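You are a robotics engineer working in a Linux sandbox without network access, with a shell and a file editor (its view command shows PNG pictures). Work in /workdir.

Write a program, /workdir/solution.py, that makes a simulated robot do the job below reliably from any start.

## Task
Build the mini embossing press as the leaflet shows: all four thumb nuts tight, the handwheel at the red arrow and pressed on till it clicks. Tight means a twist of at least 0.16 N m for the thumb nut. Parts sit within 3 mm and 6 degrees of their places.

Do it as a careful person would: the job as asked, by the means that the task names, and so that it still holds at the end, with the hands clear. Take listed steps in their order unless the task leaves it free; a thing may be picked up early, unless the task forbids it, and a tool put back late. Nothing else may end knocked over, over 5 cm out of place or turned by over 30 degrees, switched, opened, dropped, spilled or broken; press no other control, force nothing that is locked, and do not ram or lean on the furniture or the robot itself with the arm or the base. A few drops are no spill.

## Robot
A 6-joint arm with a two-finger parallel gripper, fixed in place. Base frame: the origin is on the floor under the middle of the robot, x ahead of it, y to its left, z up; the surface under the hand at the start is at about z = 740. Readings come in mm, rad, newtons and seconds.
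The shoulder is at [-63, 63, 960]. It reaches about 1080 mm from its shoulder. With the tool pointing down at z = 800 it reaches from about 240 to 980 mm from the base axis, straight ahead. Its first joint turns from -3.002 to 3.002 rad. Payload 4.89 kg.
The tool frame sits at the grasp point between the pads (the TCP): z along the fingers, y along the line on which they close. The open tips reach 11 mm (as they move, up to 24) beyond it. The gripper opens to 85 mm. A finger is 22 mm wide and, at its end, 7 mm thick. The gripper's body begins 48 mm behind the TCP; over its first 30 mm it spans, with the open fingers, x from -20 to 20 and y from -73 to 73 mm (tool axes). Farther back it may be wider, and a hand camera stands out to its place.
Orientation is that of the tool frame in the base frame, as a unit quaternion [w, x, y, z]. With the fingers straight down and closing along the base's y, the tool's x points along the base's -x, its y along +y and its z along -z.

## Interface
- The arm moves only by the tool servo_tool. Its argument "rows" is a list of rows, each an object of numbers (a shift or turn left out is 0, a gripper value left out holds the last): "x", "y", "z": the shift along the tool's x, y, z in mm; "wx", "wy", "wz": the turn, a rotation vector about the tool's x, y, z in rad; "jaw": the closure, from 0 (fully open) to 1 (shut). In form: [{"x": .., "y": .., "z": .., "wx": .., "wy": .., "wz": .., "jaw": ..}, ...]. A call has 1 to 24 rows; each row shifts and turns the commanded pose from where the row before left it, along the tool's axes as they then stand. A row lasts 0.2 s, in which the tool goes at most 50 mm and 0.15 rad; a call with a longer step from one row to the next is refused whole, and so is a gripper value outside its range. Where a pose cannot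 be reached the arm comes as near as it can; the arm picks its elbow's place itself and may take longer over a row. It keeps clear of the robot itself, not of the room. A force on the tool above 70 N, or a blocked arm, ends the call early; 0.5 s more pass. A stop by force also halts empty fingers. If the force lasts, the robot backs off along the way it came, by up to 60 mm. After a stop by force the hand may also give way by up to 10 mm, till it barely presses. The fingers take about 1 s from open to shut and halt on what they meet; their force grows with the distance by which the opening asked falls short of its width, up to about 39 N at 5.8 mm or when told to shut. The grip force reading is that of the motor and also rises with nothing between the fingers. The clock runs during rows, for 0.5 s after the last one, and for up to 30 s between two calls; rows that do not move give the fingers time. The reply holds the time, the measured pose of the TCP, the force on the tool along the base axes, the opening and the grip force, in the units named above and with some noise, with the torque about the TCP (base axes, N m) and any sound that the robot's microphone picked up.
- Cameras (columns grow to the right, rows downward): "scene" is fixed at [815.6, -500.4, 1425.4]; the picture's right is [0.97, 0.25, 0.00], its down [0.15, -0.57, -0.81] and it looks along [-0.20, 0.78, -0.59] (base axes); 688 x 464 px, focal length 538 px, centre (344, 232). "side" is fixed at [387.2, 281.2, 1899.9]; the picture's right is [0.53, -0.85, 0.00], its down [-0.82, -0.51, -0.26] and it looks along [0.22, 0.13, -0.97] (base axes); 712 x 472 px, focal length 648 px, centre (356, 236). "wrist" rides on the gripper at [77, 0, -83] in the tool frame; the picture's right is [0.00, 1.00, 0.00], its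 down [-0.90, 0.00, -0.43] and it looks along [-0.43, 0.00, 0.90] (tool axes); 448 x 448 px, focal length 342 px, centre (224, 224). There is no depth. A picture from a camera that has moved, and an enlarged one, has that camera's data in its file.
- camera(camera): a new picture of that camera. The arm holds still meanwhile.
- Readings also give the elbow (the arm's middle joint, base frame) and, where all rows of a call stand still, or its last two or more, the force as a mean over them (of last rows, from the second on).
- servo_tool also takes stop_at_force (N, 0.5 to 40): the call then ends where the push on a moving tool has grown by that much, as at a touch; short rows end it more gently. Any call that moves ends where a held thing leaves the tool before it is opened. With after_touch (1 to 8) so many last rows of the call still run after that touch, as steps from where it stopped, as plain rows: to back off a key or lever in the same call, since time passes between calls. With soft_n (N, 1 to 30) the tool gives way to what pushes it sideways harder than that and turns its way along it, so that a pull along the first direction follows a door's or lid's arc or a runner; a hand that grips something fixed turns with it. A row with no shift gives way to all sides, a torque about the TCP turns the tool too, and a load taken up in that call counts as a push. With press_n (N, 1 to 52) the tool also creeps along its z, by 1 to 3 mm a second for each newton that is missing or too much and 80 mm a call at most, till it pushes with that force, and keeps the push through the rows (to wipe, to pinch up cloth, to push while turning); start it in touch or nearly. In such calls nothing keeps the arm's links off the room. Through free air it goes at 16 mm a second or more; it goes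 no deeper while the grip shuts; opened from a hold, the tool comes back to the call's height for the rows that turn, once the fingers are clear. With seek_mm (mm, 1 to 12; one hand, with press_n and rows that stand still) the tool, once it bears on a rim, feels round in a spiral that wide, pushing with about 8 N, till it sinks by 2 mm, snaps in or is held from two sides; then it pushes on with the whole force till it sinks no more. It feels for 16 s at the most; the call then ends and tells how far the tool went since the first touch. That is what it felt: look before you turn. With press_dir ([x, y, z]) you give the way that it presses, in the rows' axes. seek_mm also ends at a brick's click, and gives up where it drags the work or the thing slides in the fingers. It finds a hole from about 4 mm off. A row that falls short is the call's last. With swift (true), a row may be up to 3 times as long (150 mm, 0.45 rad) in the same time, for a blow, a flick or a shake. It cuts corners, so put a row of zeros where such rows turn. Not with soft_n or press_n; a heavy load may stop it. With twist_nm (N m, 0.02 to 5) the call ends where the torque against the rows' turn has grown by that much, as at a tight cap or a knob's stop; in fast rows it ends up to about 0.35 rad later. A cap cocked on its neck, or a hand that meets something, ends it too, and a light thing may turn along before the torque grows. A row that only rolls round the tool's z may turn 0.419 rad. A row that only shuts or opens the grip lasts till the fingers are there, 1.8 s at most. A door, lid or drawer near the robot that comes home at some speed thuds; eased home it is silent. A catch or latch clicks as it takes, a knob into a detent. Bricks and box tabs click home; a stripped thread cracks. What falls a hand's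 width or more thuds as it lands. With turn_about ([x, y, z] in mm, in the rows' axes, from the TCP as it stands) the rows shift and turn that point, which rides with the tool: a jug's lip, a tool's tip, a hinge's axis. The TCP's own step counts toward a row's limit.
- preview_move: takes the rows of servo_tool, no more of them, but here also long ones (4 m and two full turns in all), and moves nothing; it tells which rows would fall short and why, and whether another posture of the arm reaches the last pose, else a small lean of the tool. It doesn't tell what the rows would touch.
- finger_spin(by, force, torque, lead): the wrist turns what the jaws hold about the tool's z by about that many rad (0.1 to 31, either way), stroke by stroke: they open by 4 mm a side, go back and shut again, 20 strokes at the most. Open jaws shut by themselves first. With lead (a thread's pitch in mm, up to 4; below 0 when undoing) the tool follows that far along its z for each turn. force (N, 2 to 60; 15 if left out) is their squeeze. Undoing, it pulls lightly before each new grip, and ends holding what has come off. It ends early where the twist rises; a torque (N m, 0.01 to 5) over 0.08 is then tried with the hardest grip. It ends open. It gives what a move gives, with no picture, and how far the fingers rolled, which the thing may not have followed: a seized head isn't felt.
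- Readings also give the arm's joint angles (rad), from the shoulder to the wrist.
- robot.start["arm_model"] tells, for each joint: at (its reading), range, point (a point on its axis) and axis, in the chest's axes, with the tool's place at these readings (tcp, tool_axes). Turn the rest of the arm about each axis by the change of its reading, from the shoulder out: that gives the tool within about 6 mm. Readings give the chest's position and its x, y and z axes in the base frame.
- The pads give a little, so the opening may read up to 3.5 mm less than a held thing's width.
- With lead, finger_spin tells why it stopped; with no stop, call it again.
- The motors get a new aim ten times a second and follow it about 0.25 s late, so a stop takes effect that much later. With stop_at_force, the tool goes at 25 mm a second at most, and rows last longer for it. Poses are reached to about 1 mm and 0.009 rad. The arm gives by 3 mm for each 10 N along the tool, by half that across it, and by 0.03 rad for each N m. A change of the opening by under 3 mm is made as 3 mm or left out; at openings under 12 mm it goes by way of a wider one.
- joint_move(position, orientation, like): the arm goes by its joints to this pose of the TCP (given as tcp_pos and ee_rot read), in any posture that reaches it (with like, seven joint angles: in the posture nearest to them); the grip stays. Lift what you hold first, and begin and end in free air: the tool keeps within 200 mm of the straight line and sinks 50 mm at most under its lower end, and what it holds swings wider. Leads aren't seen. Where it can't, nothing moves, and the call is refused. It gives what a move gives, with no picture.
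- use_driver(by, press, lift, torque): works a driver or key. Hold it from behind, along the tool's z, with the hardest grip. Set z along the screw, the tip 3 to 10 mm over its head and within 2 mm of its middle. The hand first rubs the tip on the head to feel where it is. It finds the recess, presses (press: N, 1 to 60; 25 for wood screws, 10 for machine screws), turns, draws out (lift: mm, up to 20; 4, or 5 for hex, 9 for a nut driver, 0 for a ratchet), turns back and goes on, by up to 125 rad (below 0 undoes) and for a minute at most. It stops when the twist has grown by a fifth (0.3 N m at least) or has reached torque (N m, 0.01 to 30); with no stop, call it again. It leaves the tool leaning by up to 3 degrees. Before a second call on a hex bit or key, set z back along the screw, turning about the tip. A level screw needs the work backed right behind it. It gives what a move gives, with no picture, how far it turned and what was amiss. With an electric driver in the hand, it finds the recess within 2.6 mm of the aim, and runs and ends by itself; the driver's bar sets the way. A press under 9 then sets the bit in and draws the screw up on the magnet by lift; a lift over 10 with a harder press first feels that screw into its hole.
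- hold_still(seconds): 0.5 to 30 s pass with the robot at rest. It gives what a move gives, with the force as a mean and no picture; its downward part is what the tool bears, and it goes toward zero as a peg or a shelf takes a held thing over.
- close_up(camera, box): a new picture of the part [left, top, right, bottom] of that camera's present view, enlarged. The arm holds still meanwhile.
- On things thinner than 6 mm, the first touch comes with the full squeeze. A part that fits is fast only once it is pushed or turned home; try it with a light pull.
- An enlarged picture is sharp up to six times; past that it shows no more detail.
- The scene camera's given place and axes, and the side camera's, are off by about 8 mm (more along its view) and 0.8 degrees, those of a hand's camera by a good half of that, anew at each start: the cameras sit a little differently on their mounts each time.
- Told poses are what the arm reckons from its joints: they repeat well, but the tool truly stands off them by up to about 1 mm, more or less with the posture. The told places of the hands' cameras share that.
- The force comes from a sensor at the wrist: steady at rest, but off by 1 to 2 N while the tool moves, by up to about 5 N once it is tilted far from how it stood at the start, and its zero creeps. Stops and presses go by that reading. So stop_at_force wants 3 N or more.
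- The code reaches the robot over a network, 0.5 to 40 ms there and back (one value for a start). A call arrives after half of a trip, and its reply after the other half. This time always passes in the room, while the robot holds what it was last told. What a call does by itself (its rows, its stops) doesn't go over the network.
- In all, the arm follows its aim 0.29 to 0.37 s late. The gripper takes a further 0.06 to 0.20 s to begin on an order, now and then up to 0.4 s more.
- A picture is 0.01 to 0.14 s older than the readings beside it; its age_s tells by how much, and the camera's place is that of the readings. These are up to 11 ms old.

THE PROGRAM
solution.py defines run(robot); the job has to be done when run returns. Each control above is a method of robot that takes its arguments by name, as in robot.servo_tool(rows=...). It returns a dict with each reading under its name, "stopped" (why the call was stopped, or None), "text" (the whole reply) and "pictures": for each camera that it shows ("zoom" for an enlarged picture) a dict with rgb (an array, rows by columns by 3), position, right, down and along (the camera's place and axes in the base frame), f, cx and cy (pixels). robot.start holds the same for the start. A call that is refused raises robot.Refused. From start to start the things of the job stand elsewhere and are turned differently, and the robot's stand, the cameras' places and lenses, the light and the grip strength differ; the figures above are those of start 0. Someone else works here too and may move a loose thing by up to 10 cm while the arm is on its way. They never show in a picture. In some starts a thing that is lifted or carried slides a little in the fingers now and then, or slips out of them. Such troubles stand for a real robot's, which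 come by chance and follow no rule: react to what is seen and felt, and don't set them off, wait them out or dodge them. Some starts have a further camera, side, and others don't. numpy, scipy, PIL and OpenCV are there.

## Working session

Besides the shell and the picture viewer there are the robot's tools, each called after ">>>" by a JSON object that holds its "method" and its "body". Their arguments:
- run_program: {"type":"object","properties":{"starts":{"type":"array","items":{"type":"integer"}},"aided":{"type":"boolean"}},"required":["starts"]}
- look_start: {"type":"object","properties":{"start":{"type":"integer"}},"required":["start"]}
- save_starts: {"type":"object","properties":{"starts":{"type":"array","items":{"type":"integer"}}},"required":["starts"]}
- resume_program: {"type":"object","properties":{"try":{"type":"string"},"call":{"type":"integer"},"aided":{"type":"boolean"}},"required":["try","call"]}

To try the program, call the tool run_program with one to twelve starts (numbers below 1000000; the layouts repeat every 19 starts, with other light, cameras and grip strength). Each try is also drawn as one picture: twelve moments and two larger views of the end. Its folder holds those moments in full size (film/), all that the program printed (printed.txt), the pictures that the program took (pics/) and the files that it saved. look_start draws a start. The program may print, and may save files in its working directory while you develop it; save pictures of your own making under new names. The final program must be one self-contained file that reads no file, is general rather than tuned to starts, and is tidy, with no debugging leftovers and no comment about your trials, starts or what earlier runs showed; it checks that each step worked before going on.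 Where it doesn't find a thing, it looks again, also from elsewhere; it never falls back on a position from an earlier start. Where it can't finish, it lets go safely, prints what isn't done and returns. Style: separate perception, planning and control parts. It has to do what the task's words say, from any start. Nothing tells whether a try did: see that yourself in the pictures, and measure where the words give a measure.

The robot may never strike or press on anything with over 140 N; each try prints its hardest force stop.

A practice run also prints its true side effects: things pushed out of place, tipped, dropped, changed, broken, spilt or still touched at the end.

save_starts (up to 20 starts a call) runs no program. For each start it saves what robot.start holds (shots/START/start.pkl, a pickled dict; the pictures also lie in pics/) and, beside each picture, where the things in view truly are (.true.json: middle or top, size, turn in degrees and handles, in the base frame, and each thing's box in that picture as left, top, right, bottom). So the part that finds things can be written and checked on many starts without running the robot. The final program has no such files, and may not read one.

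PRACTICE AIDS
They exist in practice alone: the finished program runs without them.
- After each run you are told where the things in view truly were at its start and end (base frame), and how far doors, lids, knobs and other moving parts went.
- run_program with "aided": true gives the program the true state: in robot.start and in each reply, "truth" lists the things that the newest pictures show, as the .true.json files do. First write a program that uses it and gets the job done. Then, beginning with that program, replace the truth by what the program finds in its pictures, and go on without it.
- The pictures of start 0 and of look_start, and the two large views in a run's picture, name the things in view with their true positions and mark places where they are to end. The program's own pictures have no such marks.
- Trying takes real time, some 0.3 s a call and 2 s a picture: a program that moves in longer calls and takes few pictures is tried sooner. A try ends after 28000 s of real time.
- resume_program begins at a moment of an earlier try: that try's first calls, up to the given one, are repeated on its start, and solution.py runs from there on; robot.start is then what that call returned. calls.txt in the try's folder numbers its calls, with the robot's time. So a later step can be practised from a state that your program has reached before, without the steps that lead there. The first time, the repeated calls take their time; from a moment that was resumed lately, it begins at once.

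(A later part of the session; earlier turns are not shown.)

View /workdir/v/a.png

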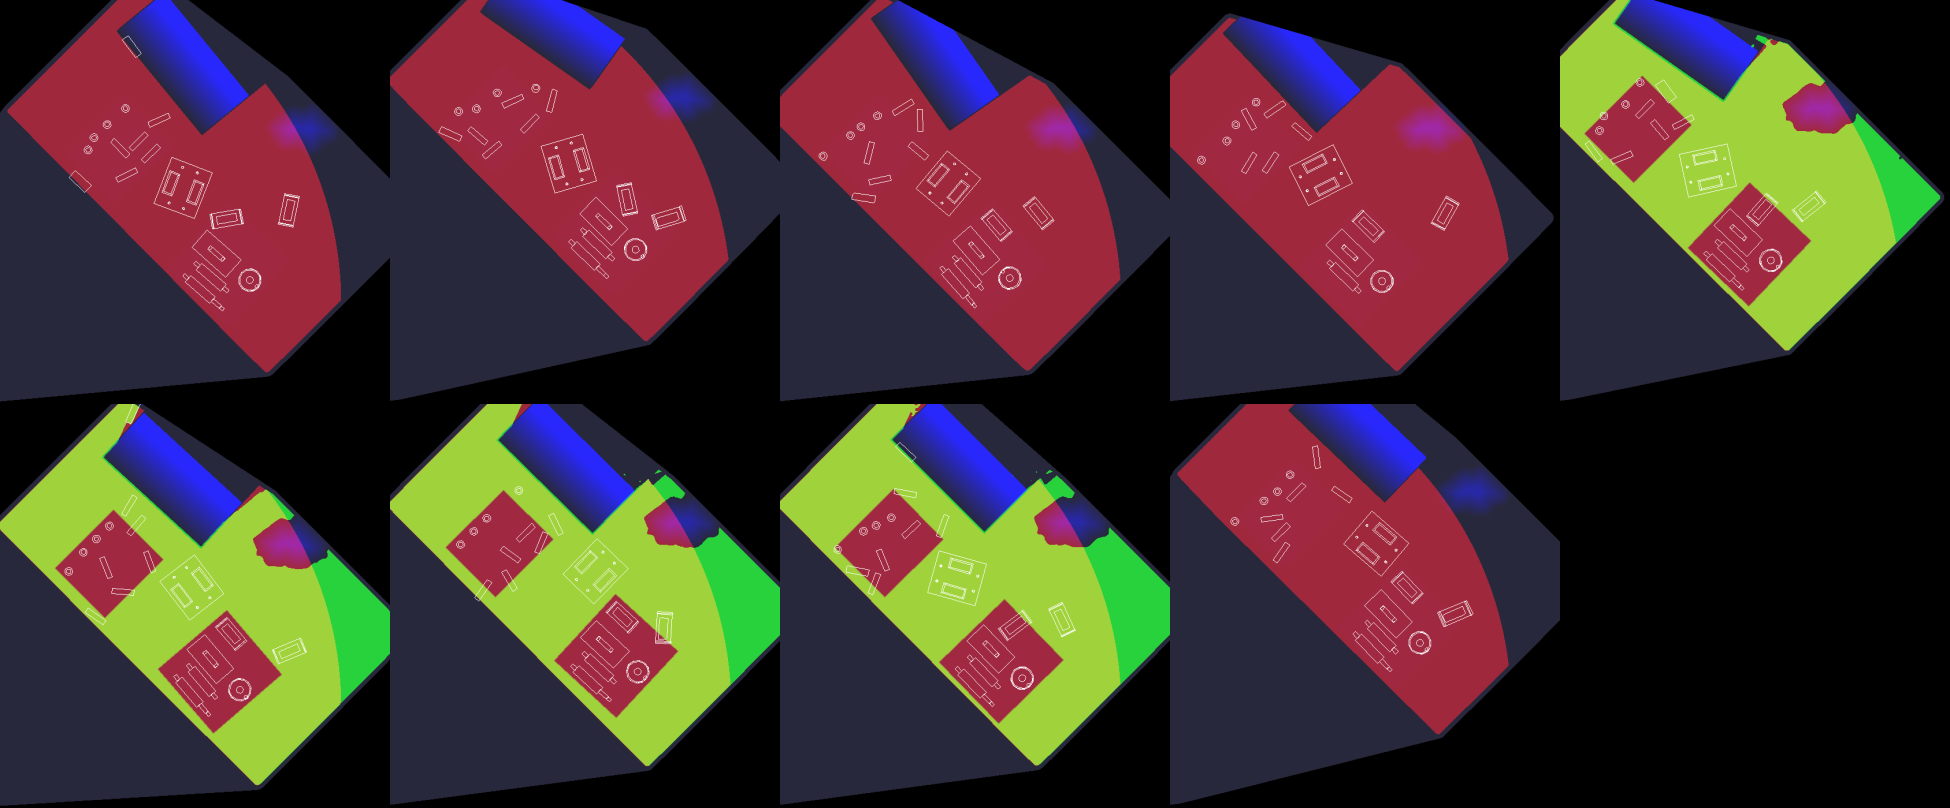

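```bash
cd /workdir; ls; wc -l src/*; cat src/00_head.py src/10_shapes.py src/12_kinds.py
```

```text
B.npy
__pycache__
build.py
collect.py
dev.py
dims.py
e1.py
ed.py
he0.npy
meas.py
mkexp.py
mont.py
old
pics
pr.sh
runs
shots
showlog.py
solution.py
src
start0
t1.py
t10.py
t11.py
t12.py
t13.py
t14.py
t15.py
t16.py
t17.py
t18.py
t2.py
t3.py
t4.py
t5.py
t6.py
t7.py
t8.py
t9.py
tail_dev.py
v
xl2.py
xlib.py
    76 src/00_head.py
   271 src/10_shapes.py
   109 src/12_kinds.py
   176 src/20_views.py
   133 src/22_fit.py
   236 src/24_find.py
   132 src/26_world.py
    61 src/40_kin.py
   339 src/42_plan.py
   110 src/50_arm.py
   402 src/60_job.py
  2045 total
"""Builds the mini embossing press as its leaflet shows.

Parts of this file: models, perception, planning, control, and the job itself.
Lengths are in mm, angles in degrees unless named otherwise, poses are 4x4 matrices.
"""
import functools
import itertools
from dataclasses import dataclass, field

import cv2
import numpy as np
from scipy import ndimage
from scipy.spatial.transform import Rotation

X, Y, Z = AXES = np.eye(3)
inv = np.linalg.inv
norm = np.linalg.norm


def unit(vectors):
    return vectors / np.maximum(norm(vectors, axis=-1, keepdims=True), 1e-9)


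def frame(turn=AXES, place=(0, 0, 0)):
    pose = np.eye(4)
    pose[:3, :3], pose[:3, 3] = turn, place
    return pose


def about(axis, degrees):
    return Rotation.from_rotvec(np.radians(degrees) * np.asarray(axis, float)).as_matrix()


def turn_of(matrix):
    """The rotation vector of a rotation or pose, in degrees."""
    return np.degrees(Rotation.from_matrix(matrix[:3, :3]).as_rotvec())


def heading_of(vector):
    return np.degrees(np.arctan2(vector[1], vector[0]))


def towards(heading):
    return about(Z, heading)[:, 0]


def apply(pose, points):
    return np.asarray(points, float) @ pose[:3, :3].T + pose[:3, 3]


def shifted(pose, by):
    return frame(pose[:3, :3], pose[:3, 3] + by)


def nudged(pose, step):
    """The pose shifted by step[:3] and turned about its own origin by step[3:], in outer axes."""
    return frame(Rotation.from_rotvec(np.radians(step[3:])).as_matrix() @ pose[:3, :3], pose[:3, 3] + step[:3])


def step_between(start, end):
    """The step that nudges one pose to another."""
    return np.r_[end[:3, 3] - start[:3, 3], turn_of(end[:3, :3] @ start[:3, :3].T)]


def pointing_down(heading, pitch=0.0):
    """Tool axes with the camera behind the heading; a positive pitch raises the camera."""
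    return about(Z, heading) @ np.diag([-1.0, 1.0, -1.0]) @ about(Y, pitch)


class Setback(Exception):
    """A step did not work; it may be tried again after a new look."""


def trace(*words, level=1):
    if globals().get("TRACE", 0) >= level:
        print(*words)
# ======================================================================================
# Models
# ======================================================================================

class Shape:
    """A rigid thing as convex bodies, with samples along the edges that show in a picture.

    An edge sample has a centre, a tangent, a rounding radius and the normals of the two faces
    that meet there. The side of a rod counts as four fully rounded edges.
    """

    def __init__(self, spacing=3.0):
        self.spacing = spacing
        self.bodies, self.corners, self.samples = [], [], []

    def edge(self, centres, tangents, first, second, length, radius=0.0):
        columns = [np.broadcast_to(v, centres.shape) for v in (centres, tangents, first, second)]
        self.samples.append(np.column_stack(columns + [np.full((len(centres), 2), (radius, length / len(centres)))]))

    def line(self, start, end, first, second, radius=0.0):
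        start, run = np.array(start, float), np.subtract(end, start)
        count = max(2, int(norm(run) / self.spacing + 0.37))
        self.edge(start + np.outer((np.arange(count) + 0.5) / count, run), run / norm(run), first, second,
                  norm(run), radius)

    def arc(self, centre, axis, radius, hole=False, span=(0, 360), bevel=0.0):
        """The round edge of a face with this normal; its angles start from the next axis."""
        first = np.roll(np.abs(axis), 1)
        length = radius * np.radians(span[1] - span[0])
        count = max(int((span[1] - span[0]) / 18), int(length / self.spacing + 0.37))
        angles = np.radians(span[0] + (span[1] - span[0]) * (np.arange(count) + 0.5) / count)
        outward = np.outer(np.cos(angles), first) + np.outer(np.sin(angles), np.roll(first, 1))
        points, tangents, side = centre + radius * outward, np.cross(axis, outward), -outward if hole else outward
        if bevel:
            points = points - 0.3 * unit(axis + side)
            self.edge(points - bevel * side, tangents, axis, unit(axis + side), length, 0.3)
            self.edge(points - bevel * axis, tangents, unit(axis + side), side, length, 0.3)
        else:
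            self.edge(points, tangents, axis, side, length)

    def polygon(self, corners, normal, hole=False):
        """The straight edges around a face, or around a hole in it."""
        corners = np.array(corners, float)
        for start, end in zip(corners, np.roll(corners, 1, axis=0)):
            side = np.cross(end - start, normal) / norm(end - start)
            side *= np.sign(side @ (start - corners.mean(0))) * (-1 if hole else 1)
            self.line(start, end, normal, side)

    def body(self, normals, corners, rounding=0.0):
        self.corners.append(np.array(corners, float))
        self.bodies.append(np.column_stack([normals, 0.3 * rounding - (self.corners[-1] @ normals.T).max(0)]))

    def box(self, xs, ys, zs, rounding=0.0, edges=True, solid=True):
        limits = np.sort([xs, ys, zs], axis=1)
        if solid:
            self.body(np.r_[AXES, -AXES], list(itertools.product(*limits)), rounding)
        centre, half = limits.mean(1), np.ptp(limits, axis=1) / 2 - rounding
        for k, a, b in itertools.product(range(3 if edges else 0), (-1, 1), (-1, 1)):
            first, second = a * AXES[k - 1], b * AXES[k - 2]
            middle, along = centre + (first + second) * half, AXES[k] * half
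            self.line(middle - along, middle + along, first, second, rounding)

    def prism(self, axis, ends, section):
        """A body without edges along one of the axes, with this convex section in the two next axes."""
        section = cv2.convexHull(np.array(section, np.float32))[:, 0] @ [np.roll(axis, 1), np.roll(axis, 2)]
        normals = unit(np.cross(section - np.roll(section, 1, axis=0), axis))
        self.body(np.r_[normals, [axis, -axis]], [corner + end * axis for end in ends for corner in section])

    def rod(self, centre, axis, radius, ends, bevels=(0, 0), edges=True, solid=True):
        ring = np.array([about(axis, 30 * k) @ np.roll(axis, 1) for k in range(12)])
        start, end = (centre + axis * end for end in ends)
        if solid:
            self.body(np.r_[ring @ about(axis, 15), [axis, -axis]], np.r_[start + radius * ring, end + radius * ring],
                      1.5 * max(bevels))
        if edges:
            self.arc(start, -axis, radius, bevel=bevels[0])
            self.arc(end, axis, radius, bevel=bevels[1])
            for k in range(0, 12, 3):
                self.line(start + bevels[0] * axis, end - bevels[1] * axis, ring[k], ring[k - 3], radius)

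    def finish(self):
        self.samples = np.concatenate(self.samples or [np.zeros((0, 14))])
        self.solid = Solid(self.bodies)
        self.hull = np.concatenate(self.corners)
        self.middle = (self.hull.min(0) + self.hull.max(0)) / 2
        self.radius = norm(self.hull - self.middle, axis=1).max()
        return self

    def carrying(self, other, pose):
        """This shape with another on it, whose edges count for less as it has some play."""
        shape, added = Shape(), other.samples[::2].copy()
        added[:, :12] = (added[:, :12].reshape(-1, 3) @ pose[:3, :3].T).reshape(-1, 12) + np.r_[pose[:3, 3], np.zeros(9)]
        added[:, 13] *= 0.8
        shape.samples, shape.bodies = [self.samples, added], self.bodies + other.solid.moved(pose)
        shape.corners = self.corners + [apply(pose, corners) for corners in other.corners]
        return shape.finish()

    def skin(self):
        """Points all over the surface; they lie closer together on small bodies."""
        points = list(self.corners)
        for planes, corners in zip(self.bodies, self.corners):
            low, high = corners.min(0), corners.max(0)
            spacing = np.clip(np.sort(high - low)[1] / 5, 4, 12)
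            grid = np.array(list(itertools.product(*map(np.linspace, low, high, ((high - low) / spacing + 2).astype(int)))))
            grid = grid[abs((grid @ planes[:, :3].T + planes[:, 3]).max(1)) < 0.6 * spacing]
            for _ in range(3):
                heights = grid @ planes[:, :3].T + planes[:, 3]
                grid = grid - heights.max(1)[:, None] * planes[heights.argmax(1), :3]
            points.append(grid)
        points = np.concatenate(points)
        return points[self.solid.distance(points) > -1]


class Solid:
    """A union of convex bodies, each a set of planes with outward normals."""

    def __init__(self, bodies):
        self.bodies = list(bodies)
        self.planes = np.concatenate(self.bodies).astype(np.float32)
        self.starts = np.cumsum([0] + [len(planes) for planes in self.bodies[:-1]])

    def moved(self, pose, grown=0.0):
        return [planes @ inv(pose) - [0, 0, 0, grown] for planes in self.bodies]

    def heights(self, points):
        return self.planes[:, :3] @ np.asarray(points, np.float32).T + self.planes[:, 3:]

    def distance(self, points):
        """A lower bound on each point's distance; negative inside."""
        return np.maximum.reduceat(self.heights(points), self.starts).min(0)

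    def holds(self, points):
        return self.distance(points) < 0

    def hides(self, points, eye):
        """Whether a body lies between each point and the eye."""
        here, there = self.heights(points), self.heights([eye])
        with np.errstate(divide="ignore", invalid="ignore"):
            crossing = here / (here - there)
        enter = np.where(here > 0, np.where(there > 0, 2, crossing), 0)
        leave = np.where((there > 0) & (here <= 0), crossing, 1)
        return (np.maximum.reduceat(enter, self.starts) < np.minimum.reduceat(leave, self.starts)).any(0)


POSTS = np.array([(x, y, 0) for x in (-66, 66) for y in (-27, 27)], float)
D = dict(bx=85, by=75, bz=16, br=3.0, sy=45, sox=40.05, soy=18.05, six=35.3, siy=13.3, sz=28, pr=3.93, pz=107, tr=3.0, tz=121.35, px=66, py=27,
         ax0=77.0, ax1=83, aw=7, az=16.05, thr=3.9, thz=119,
         kx=8.87, ky=37.85, kh=4.77, kn=6.6, kp=27, kz=16.95, cz=9, knz=0.0,
         rr=15, rx=55.8, jr=5.95, jx=76, lx=92, sr=4.9, sx=106, ro=1.0,
         fx=35, fy=13, fz=41, tx=54, ty=25.95, tt=48, ex=48, ez=61, to=0.8, ey=25.95,
         lpx=78, lpy=40, lpz=6, lph=4.75, hx=33.5, hy=7.8, hz0=28, hz1=37.3, ho=3, hlx=25, hly=6,
         nr=13.55, nz0=-3.55, nz1=7.5, nc=7.9, nh=4.22, ncz=-7.5,
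         wr=40.0, wz=10, wi=34, ww=3.5, whr=12, whz=26, wp=33.1, wpr=5.95, wpz=30, wo=0, who=1.9, wpo=0)


def base_shape():
    shape = Shape()
    shape.box((-D["bx"], D["bx"]), (-D["by"], D["by"]), (0, D["bz"]), D["br"])
    shape.samples = [edge for edge in shape.samples if edge[:, 2].max() > 8]
    for y in (-D["sy"], D["sy"]):
        shape.box((-D["sox"], D["sox"]), (y - D["soy"], y + D["soy"]), (D["bz"], D["sz"]), solid=False)
        for side in (-1, 1):
            shape.box((side * D["six"], side * D["sox"]), (y - D["soy"], y + D["soy"]), (D["bz"], D["sz"]), edges=False)
            shape.box((-D["six"], D["six"]), (y + side * D["siy"], y + side * D["soy"]), (D["bz"], D["sz"]), edges=False)
        shape.polygon([(a * D["six"], y + b * D["siy"], D["sz"]) for a, b in ((1, 1), (-1, 1), (-1, -1), (1, -1))], Z, True)
    for post in POSTS / [66, 27, 1] * [D["px"], D["py"], 0]:
        shape.rod(post, Z, D["pr"], (D["bz"], D["thz"]))
        shape.rod(post, Z, D["tr"], (D["thz"], D["tz"]))
    shape.polygon([(D["ax0"], -D["aw"], D["az"]), (D["ax0"], D["aw"], D["az"]), (D["ax1"], 0, D["az"])], Z, True)
    return shape.finish()


def block_shape(half, notches):
    """A bearing block of this half height, notched on top (1) or beneath (-1)."""
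    shape = Shape(2.5)
    kx, ky, kn = D["kx"], D["ky"], D["kn"]
    shape.box((-kx, kx), (-ky, ky), (-half, half), edges=False)
    for a, b in itertools.product((-1, 1), repeat=2):
        shape.line((a * kx, b * ky, -half), (a * kx, b * ky, half), a * X, b * Y)
        shape.line((-kx, a * ky, b * half), (kx, a * ky, b * half), a * Y, b * Z)
        shape.arc((0, a * D["kp"], b * half), b * Z, D["kh"], hole=True)
        for end in (-1, 1):
            shape.line((a * kx, end * kn * (b in notches), b * half), (a * kx, end * ky, b * half), a * X, b * Z)
        if b in notches:
            shape.line((-kx, a * kn, b * half), (kx, a * kn, b * half), -a * Y, b * Z)
            shape.arc((a * kx, 0, b * (half + D["knz"])), a * X, kn, hole=True, span=(90 + 90 * b, 270 + 90 * b))
    return shape.finish()


def roller_shape(long):
    shape = Shape()
    shape.rod(0, X, D["rr"], (-D["rx"], D["rx"]), (D["ro"], D["ro"]))
    shape.rod(0, X, D["jr"], (-D["jx"], -D["rx"]), (1, 0))
    shape.rod(0, X, D["jr"], (D["rx"], D["lx"] if long else D["jx"]), (0, 0 if long else 1))
    if long:
        shape.rod(0, X, D["sr"], (D["lx"], D["sx"]), (0, 1))
    return shape.finish()


def feed_shape():
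    shape = Shape()
    shape.box((-D["fx"], D["fx"]), (-D["fy"], D["fy"]), (0, D["fz"]), D["to"])
    shape.box((-D["ex"] - 2, D["ex"] + 2), (-D["ty"], D["ty"]), (D["fz"], D["tt"]), D["to"])
    for side in (-1, 1):
        shape.box((side * D["ex"], side * D["tx"]), (-D["ey"], D["ey"]), (D["fz"], D["ez"]), D["to"])
    return shape.finish()


def plate_shape():
    shape = Shape()
    shape.box((-D["lpx"], D["lpx"]), (-D["lpy"], D["lpy"]), (0, D["lpz"]))
    shape.samples = [edge for edge in shape.samples if edge[:, 2].min() > 5]
    for post in POSTS:
        shape.arc(post + D["lpz"] * Z, Z, D["lph"], hole=True)
    shape.box((-D["hx"], D["hx"]), (-D["hy"], D["hy"]), (D["hz0"], D["hz1"]), D["ho"])
    for side in (-1, 1):
        shape.box((side * D["hlx"], side * D["hx"]), (-D["hly"], D["hly"]), (D["lpz"], D["hz0"]), edges=False)
    return shape.finish()


def nut_shape():
    shape = Shape(1.7)
    shape.rod(0, Z, D["nr"], (D["nz0"], D["nz1"]), edges=False)
    for height, normal in ((D["nz0"], -Z), (D["nz1"], Z)):
        shape.polygon([D["nr"] * towards(30 * k) + height * Z for k in range(12)], normal)
    for k in range(12):
        corner = (D["nr"] - 0.1) * towards(30 * k)
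        shape.line(corner + D["nz0"] * Z, corner + D["nz1"] * Z, towards(30 * k - 15), towards(30 * k + 15), 0.1)
    shape.rod(0, Z, D["nc"], (D["ncz"], D["nz0"]))
    shape.arc(D["nz1"] * Z, Z, D["nh"], hole=True)
    shape.arc(D["ncz"] * Z, -Z, D["nh"], hole=True)
    return shape.finish()


def wheel_shape():
    shape = Shape()
    shape.rod(0, Z, D["wr"], (0, D["wz"]), (D["wo"], D["wo"]), solid=False)
    shape.rod(0, Z, D["wr"] - 1, (0, D["ww"]), edges=False)
    for heading in range(0, 360, 30):
        shape.prism(Z, (0, D["wz"] - 0.3), [r * towards(heading + k)[:2] for r in (D["wi"] + 1.3, D["wr"] - 0.3) for k in (0, 30)])
    shape.arc(D["wz"] * Z, Z, D["wi"], hole=True)
    shape.rod(0, Z, D["whr"], (D["ww"], D["whz"]), (0, D["who"]))
    shape.rod(D["wp"] * X, Z, D["wpr"], (D["wz"], D["wpz"]), (0, D["wpo"]))
    return shape.finish()


FULL_OPENING = 85.2


def tip_reach(width):
    """How far the finger tips stand beyond the TCP at this opening."""
    return np.sqrt(57.15 ** 2 - (width / 2 - 4.9) ** 2) - 32.55


@functools.lru_cache(maxsize=64)
def hand_shape(width):
    """The gripper with its camera, in the tool frame."""
    shape, tip, half = Shape(), tip_reach(width), width / 2
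    widest = 61 + 0.28 * half
    for side in ([1, 1], [-1, 1]):
        shape.prism(X, (-11, 11), np.multiply(side, [(half, tip), (half + 7, tip), (half + 8, tip - 38), (half, tip - 38)]))
        shape.prism(X, (-8, 8), np.multiply(side, [(half + 6, tip - 3), (half + 14, tip - 7), (half + 15, tip - 38), (half + 6, tip - 38)]))
        shape.prism(X, (-13.5, 13.5), np.multiply(side, [(half + 1, tip - 36), (half + 17, tip - 36), (half + 32, tip - 54),
                                           (widest, -72), (widest, -98), (30, -98), (half + 1, tip - 54)]))
        shape.prism(X, (-19.5, 19.5), np.multiply(side, [(half + 2, tip - 47), (half + 8, tip - 44), (half + 15, tip - 50), (21, -88), (7, -82)]))
    shape.box((-20, 20), (-42, 42), (-92, -48), edges=False)
    shape.rod(0, Z, 39, (-175, -72), edges=False)
    shape.box((-56, -30), (-18, 18), (-122, -78), edges=False)
    shape.box((30, 101), (-15, 15), (-120, -75), edges=False)
    return shape.finish()
@dataclass
class Grip:
    """A way to take a part, in its own axes. The fingers close along a line through the anchor, reach beyond it
    by the depth, and come from above or leaning about that line."""
    anchor: tuple
    across: np.ndarray
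    width: float
    depth: float
    cost: float = 0.0
    leans: tuple = tuple(range(-180, 180, 15))


@dataclass
class Seat:
    """How a part goes on: its places in the base's axes, the way it comes from, and distances along that way at
    which it first meets its guides, is looked at for the last time, and is let go; it is aimed somewhat beyond."""
    places: tuple
    meets: float
    looked_at: float
    let_go: float = 0.0
    beyond: float = 3.0
    way: np.ndarray = field(default_factory=lambda: Z)
    turns: tuple = None
    steepest: float = 32.0


@dataclass(eq=False)
class Kind:
    """A kind of part. It is spotted by its hue, may rest with any of the ups on top, and looks alike after some turns.

    It may lie on a stand of some height; crispness is how well its edges show compared to a matt part's.
    """
    name: str
    shape: Shape
    hue: tuple
    colours: tuple
    grips: list
    seat: Seat = None
    ups: tuple = (Z,)
    alike: tuple = (AXES,)
    mark: tuple = None
    axis: np.ndarray = None
    stand: float = 0.0
    crispness: float = 1.0


def block_grips(depths):
    flat = [Grip((0, y, 0), X, 17.75, depth, abs(y) / 8 + k) for y in (0, -14, 14) for k, depth in enumerate(depths)]
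    return flat + [Grip((0, 0, 0), Y, 75.7, depth, 1.5 + k / 2) for k, depth in enumerate((4.5, 2, -2))]


HALF_TURN = (AXES, about(Z, 180))
TWELFTHS = tuple(about(Z, heading) for heading in range(0, 360, 30))
NOT_GROUND, GREY = ("neutral", "rosy", "teal", "brass"), ("neutral",)
ROLLER_GRIPS = [Grip((x, 0, 0), Y, 30, 7, abs(x) / 8, (0,)) for x in (0, -15, 15)]
FEED_GRIPS = ([Grip((x, 0, 44.5), Y, 51.9, 3.5, abs(x) / 12) for x in (0, -15, 15, -30, 30, -42, 42)]
              + [Grip((x, y, 55), X, 6, depth, 5, tuple(range(-55, 56, 10)))
                 for x in (-51, 51) for y in (0, -10, 10) for depth in (4, 0, -4)]
              + [Grip((0, 0, 20), X, 70, 4, 4), Grip((0, 0, 15), Y, 26, 5, 3)])

BASE = Kind("base", base_shape(), NOT_GROUND, NOT_GROUND, [Grip((0, 0, 22), Y, 63.4, 3, 0, (-8, 8))],
            mark=((79, 0, 16), "rosy", 180))
FOOT = Kind("foot bearing", block_shape(16.95, (1,)), GREY, GREY, block_grips((-2, -6)),
            Seat(((66, 0, 33), (-66, 0, 33)), 105.4, 113), (Z, X, -Z, Y), HALF_TURN)
LONG = Kind("long drive roller", roller_shape(True), GREY, GREY, ROLLER_GRIPS, Seat(((0, 0, 49.4),), 12, 30),
            axis=X, crispness=0.6)
FEED = Kind("feed table", feed_shape(), ("teal",), ("teal",), FEED_GRIPS,
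            Seat(((0, 45, 16), (0, -45, 16)), 12, 24, 6, 0), (Z, -Z, unit(Y + 0.32 * Z), X), HALF_TURN)
DOUBLE = Kind("double bearing", block_shape(16.95, (1, -1)), ("rosy",), ("rosy",), block_grips((-3, -6)),
              Seat(((66, 0, 67), (-66, 0, 67)), 71.4, 79), (Z, X, Y), HALF_TURN + (about(X, 180), about(Y, 180)))
IDLE = Kind("short idle roller", roller_shape(False), GREY, GREY, ROLLER_GRIPS, Seat(((0, 0, 83.4),), 12, 30),
            alike=HALF_TURN, axis=X, crispness=0.6)
CAP = Kind("bearing cap", block_shape(9, (-1,)), GREY, GREY, block_grips((4, 1)),
           Seat(((66, 0, 93), (-66, 0, 93)), 37.4, 45), (Z, X, -Z), HALF_TURN)
PLATE = Kind("handle plate", plate_shape(), ("cream",), ("neutral", "teal"),
             [Grip((0, 0, 32), Y, 15.6, 12, 0, (-30, -15, 0, 15, 30))], Seat(((0, 0, 102),), 19.4, 28),
             alike=HALF_TURN, stand=10)
NUT = Kind("thumb nut", nut_shape(), ("brass",), ("brass",),
           [Grip((0, 0, 2), towards(heading), 26.2, depth, k) for heading in range(15, 180, 30) for k, depth in enumerate((4, 1, -2))],
           Seat(tuple(POSTS + 116 * Z), 12.9, 35, 7, steepest=5), (Z, towards(15), -Z), TWELFTHS, axis=Z)
WHEEL = Kind("handwheel", wheel_shape(), ("rosy",), ("rosy",),
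             [Grip((0, 0, 18), towards(heading), 23.6, 7, 0, (-30, 30)) for heading in range(0, 180, 30)],
             Seat(((91.5, 0, 49.4),), 15, 40, 0, 3, X, tuple(about(Y, 90) @ turn for turn in TWELFTHS), 61),
             mark=((33, 0, 28), "neutral", 5), axis=Z)
HANDLE_GRIP = Grip((0, 0, 134), Y, 15.6, 12, 0, (0,))

ORDER = (FOOT, LONG, FEED, DOUBLE, IDLE, CAP, PLATE, NUT, WHEEL)
LOOKALIKES = ((PLATE,), (WHEEL,), (FEED,), (IDLE,), (DOUBLE,), (FOOT, CAP), (NUT,))
TABLE_HEIGHT, MAT_THICKNESS = 740.0, 8.0


@dataclass(eq=False)
class Thing:
    kind: Kind
    pose: np.ndarray
    shape: Shape = None

    def __post_init__(self):
        self.shape = self.shape or self.kind.shape

    @property
    def centre(self):
        return apply(self.pose, self.shape.middle)


def spun_towards(pose, axis, wanted):
    """The pose turned about its own axis till it is as near as can be to the wanted orientation."""
    x, y, z, w = Rotation.from_matrix(pose[:3, :3].T @ wanted[:3, :3]).as_quat()
    return pose @ frame(about(axis, 2 * np.degrees(np.arctan2(axis @ [x, y, z], w))))
```

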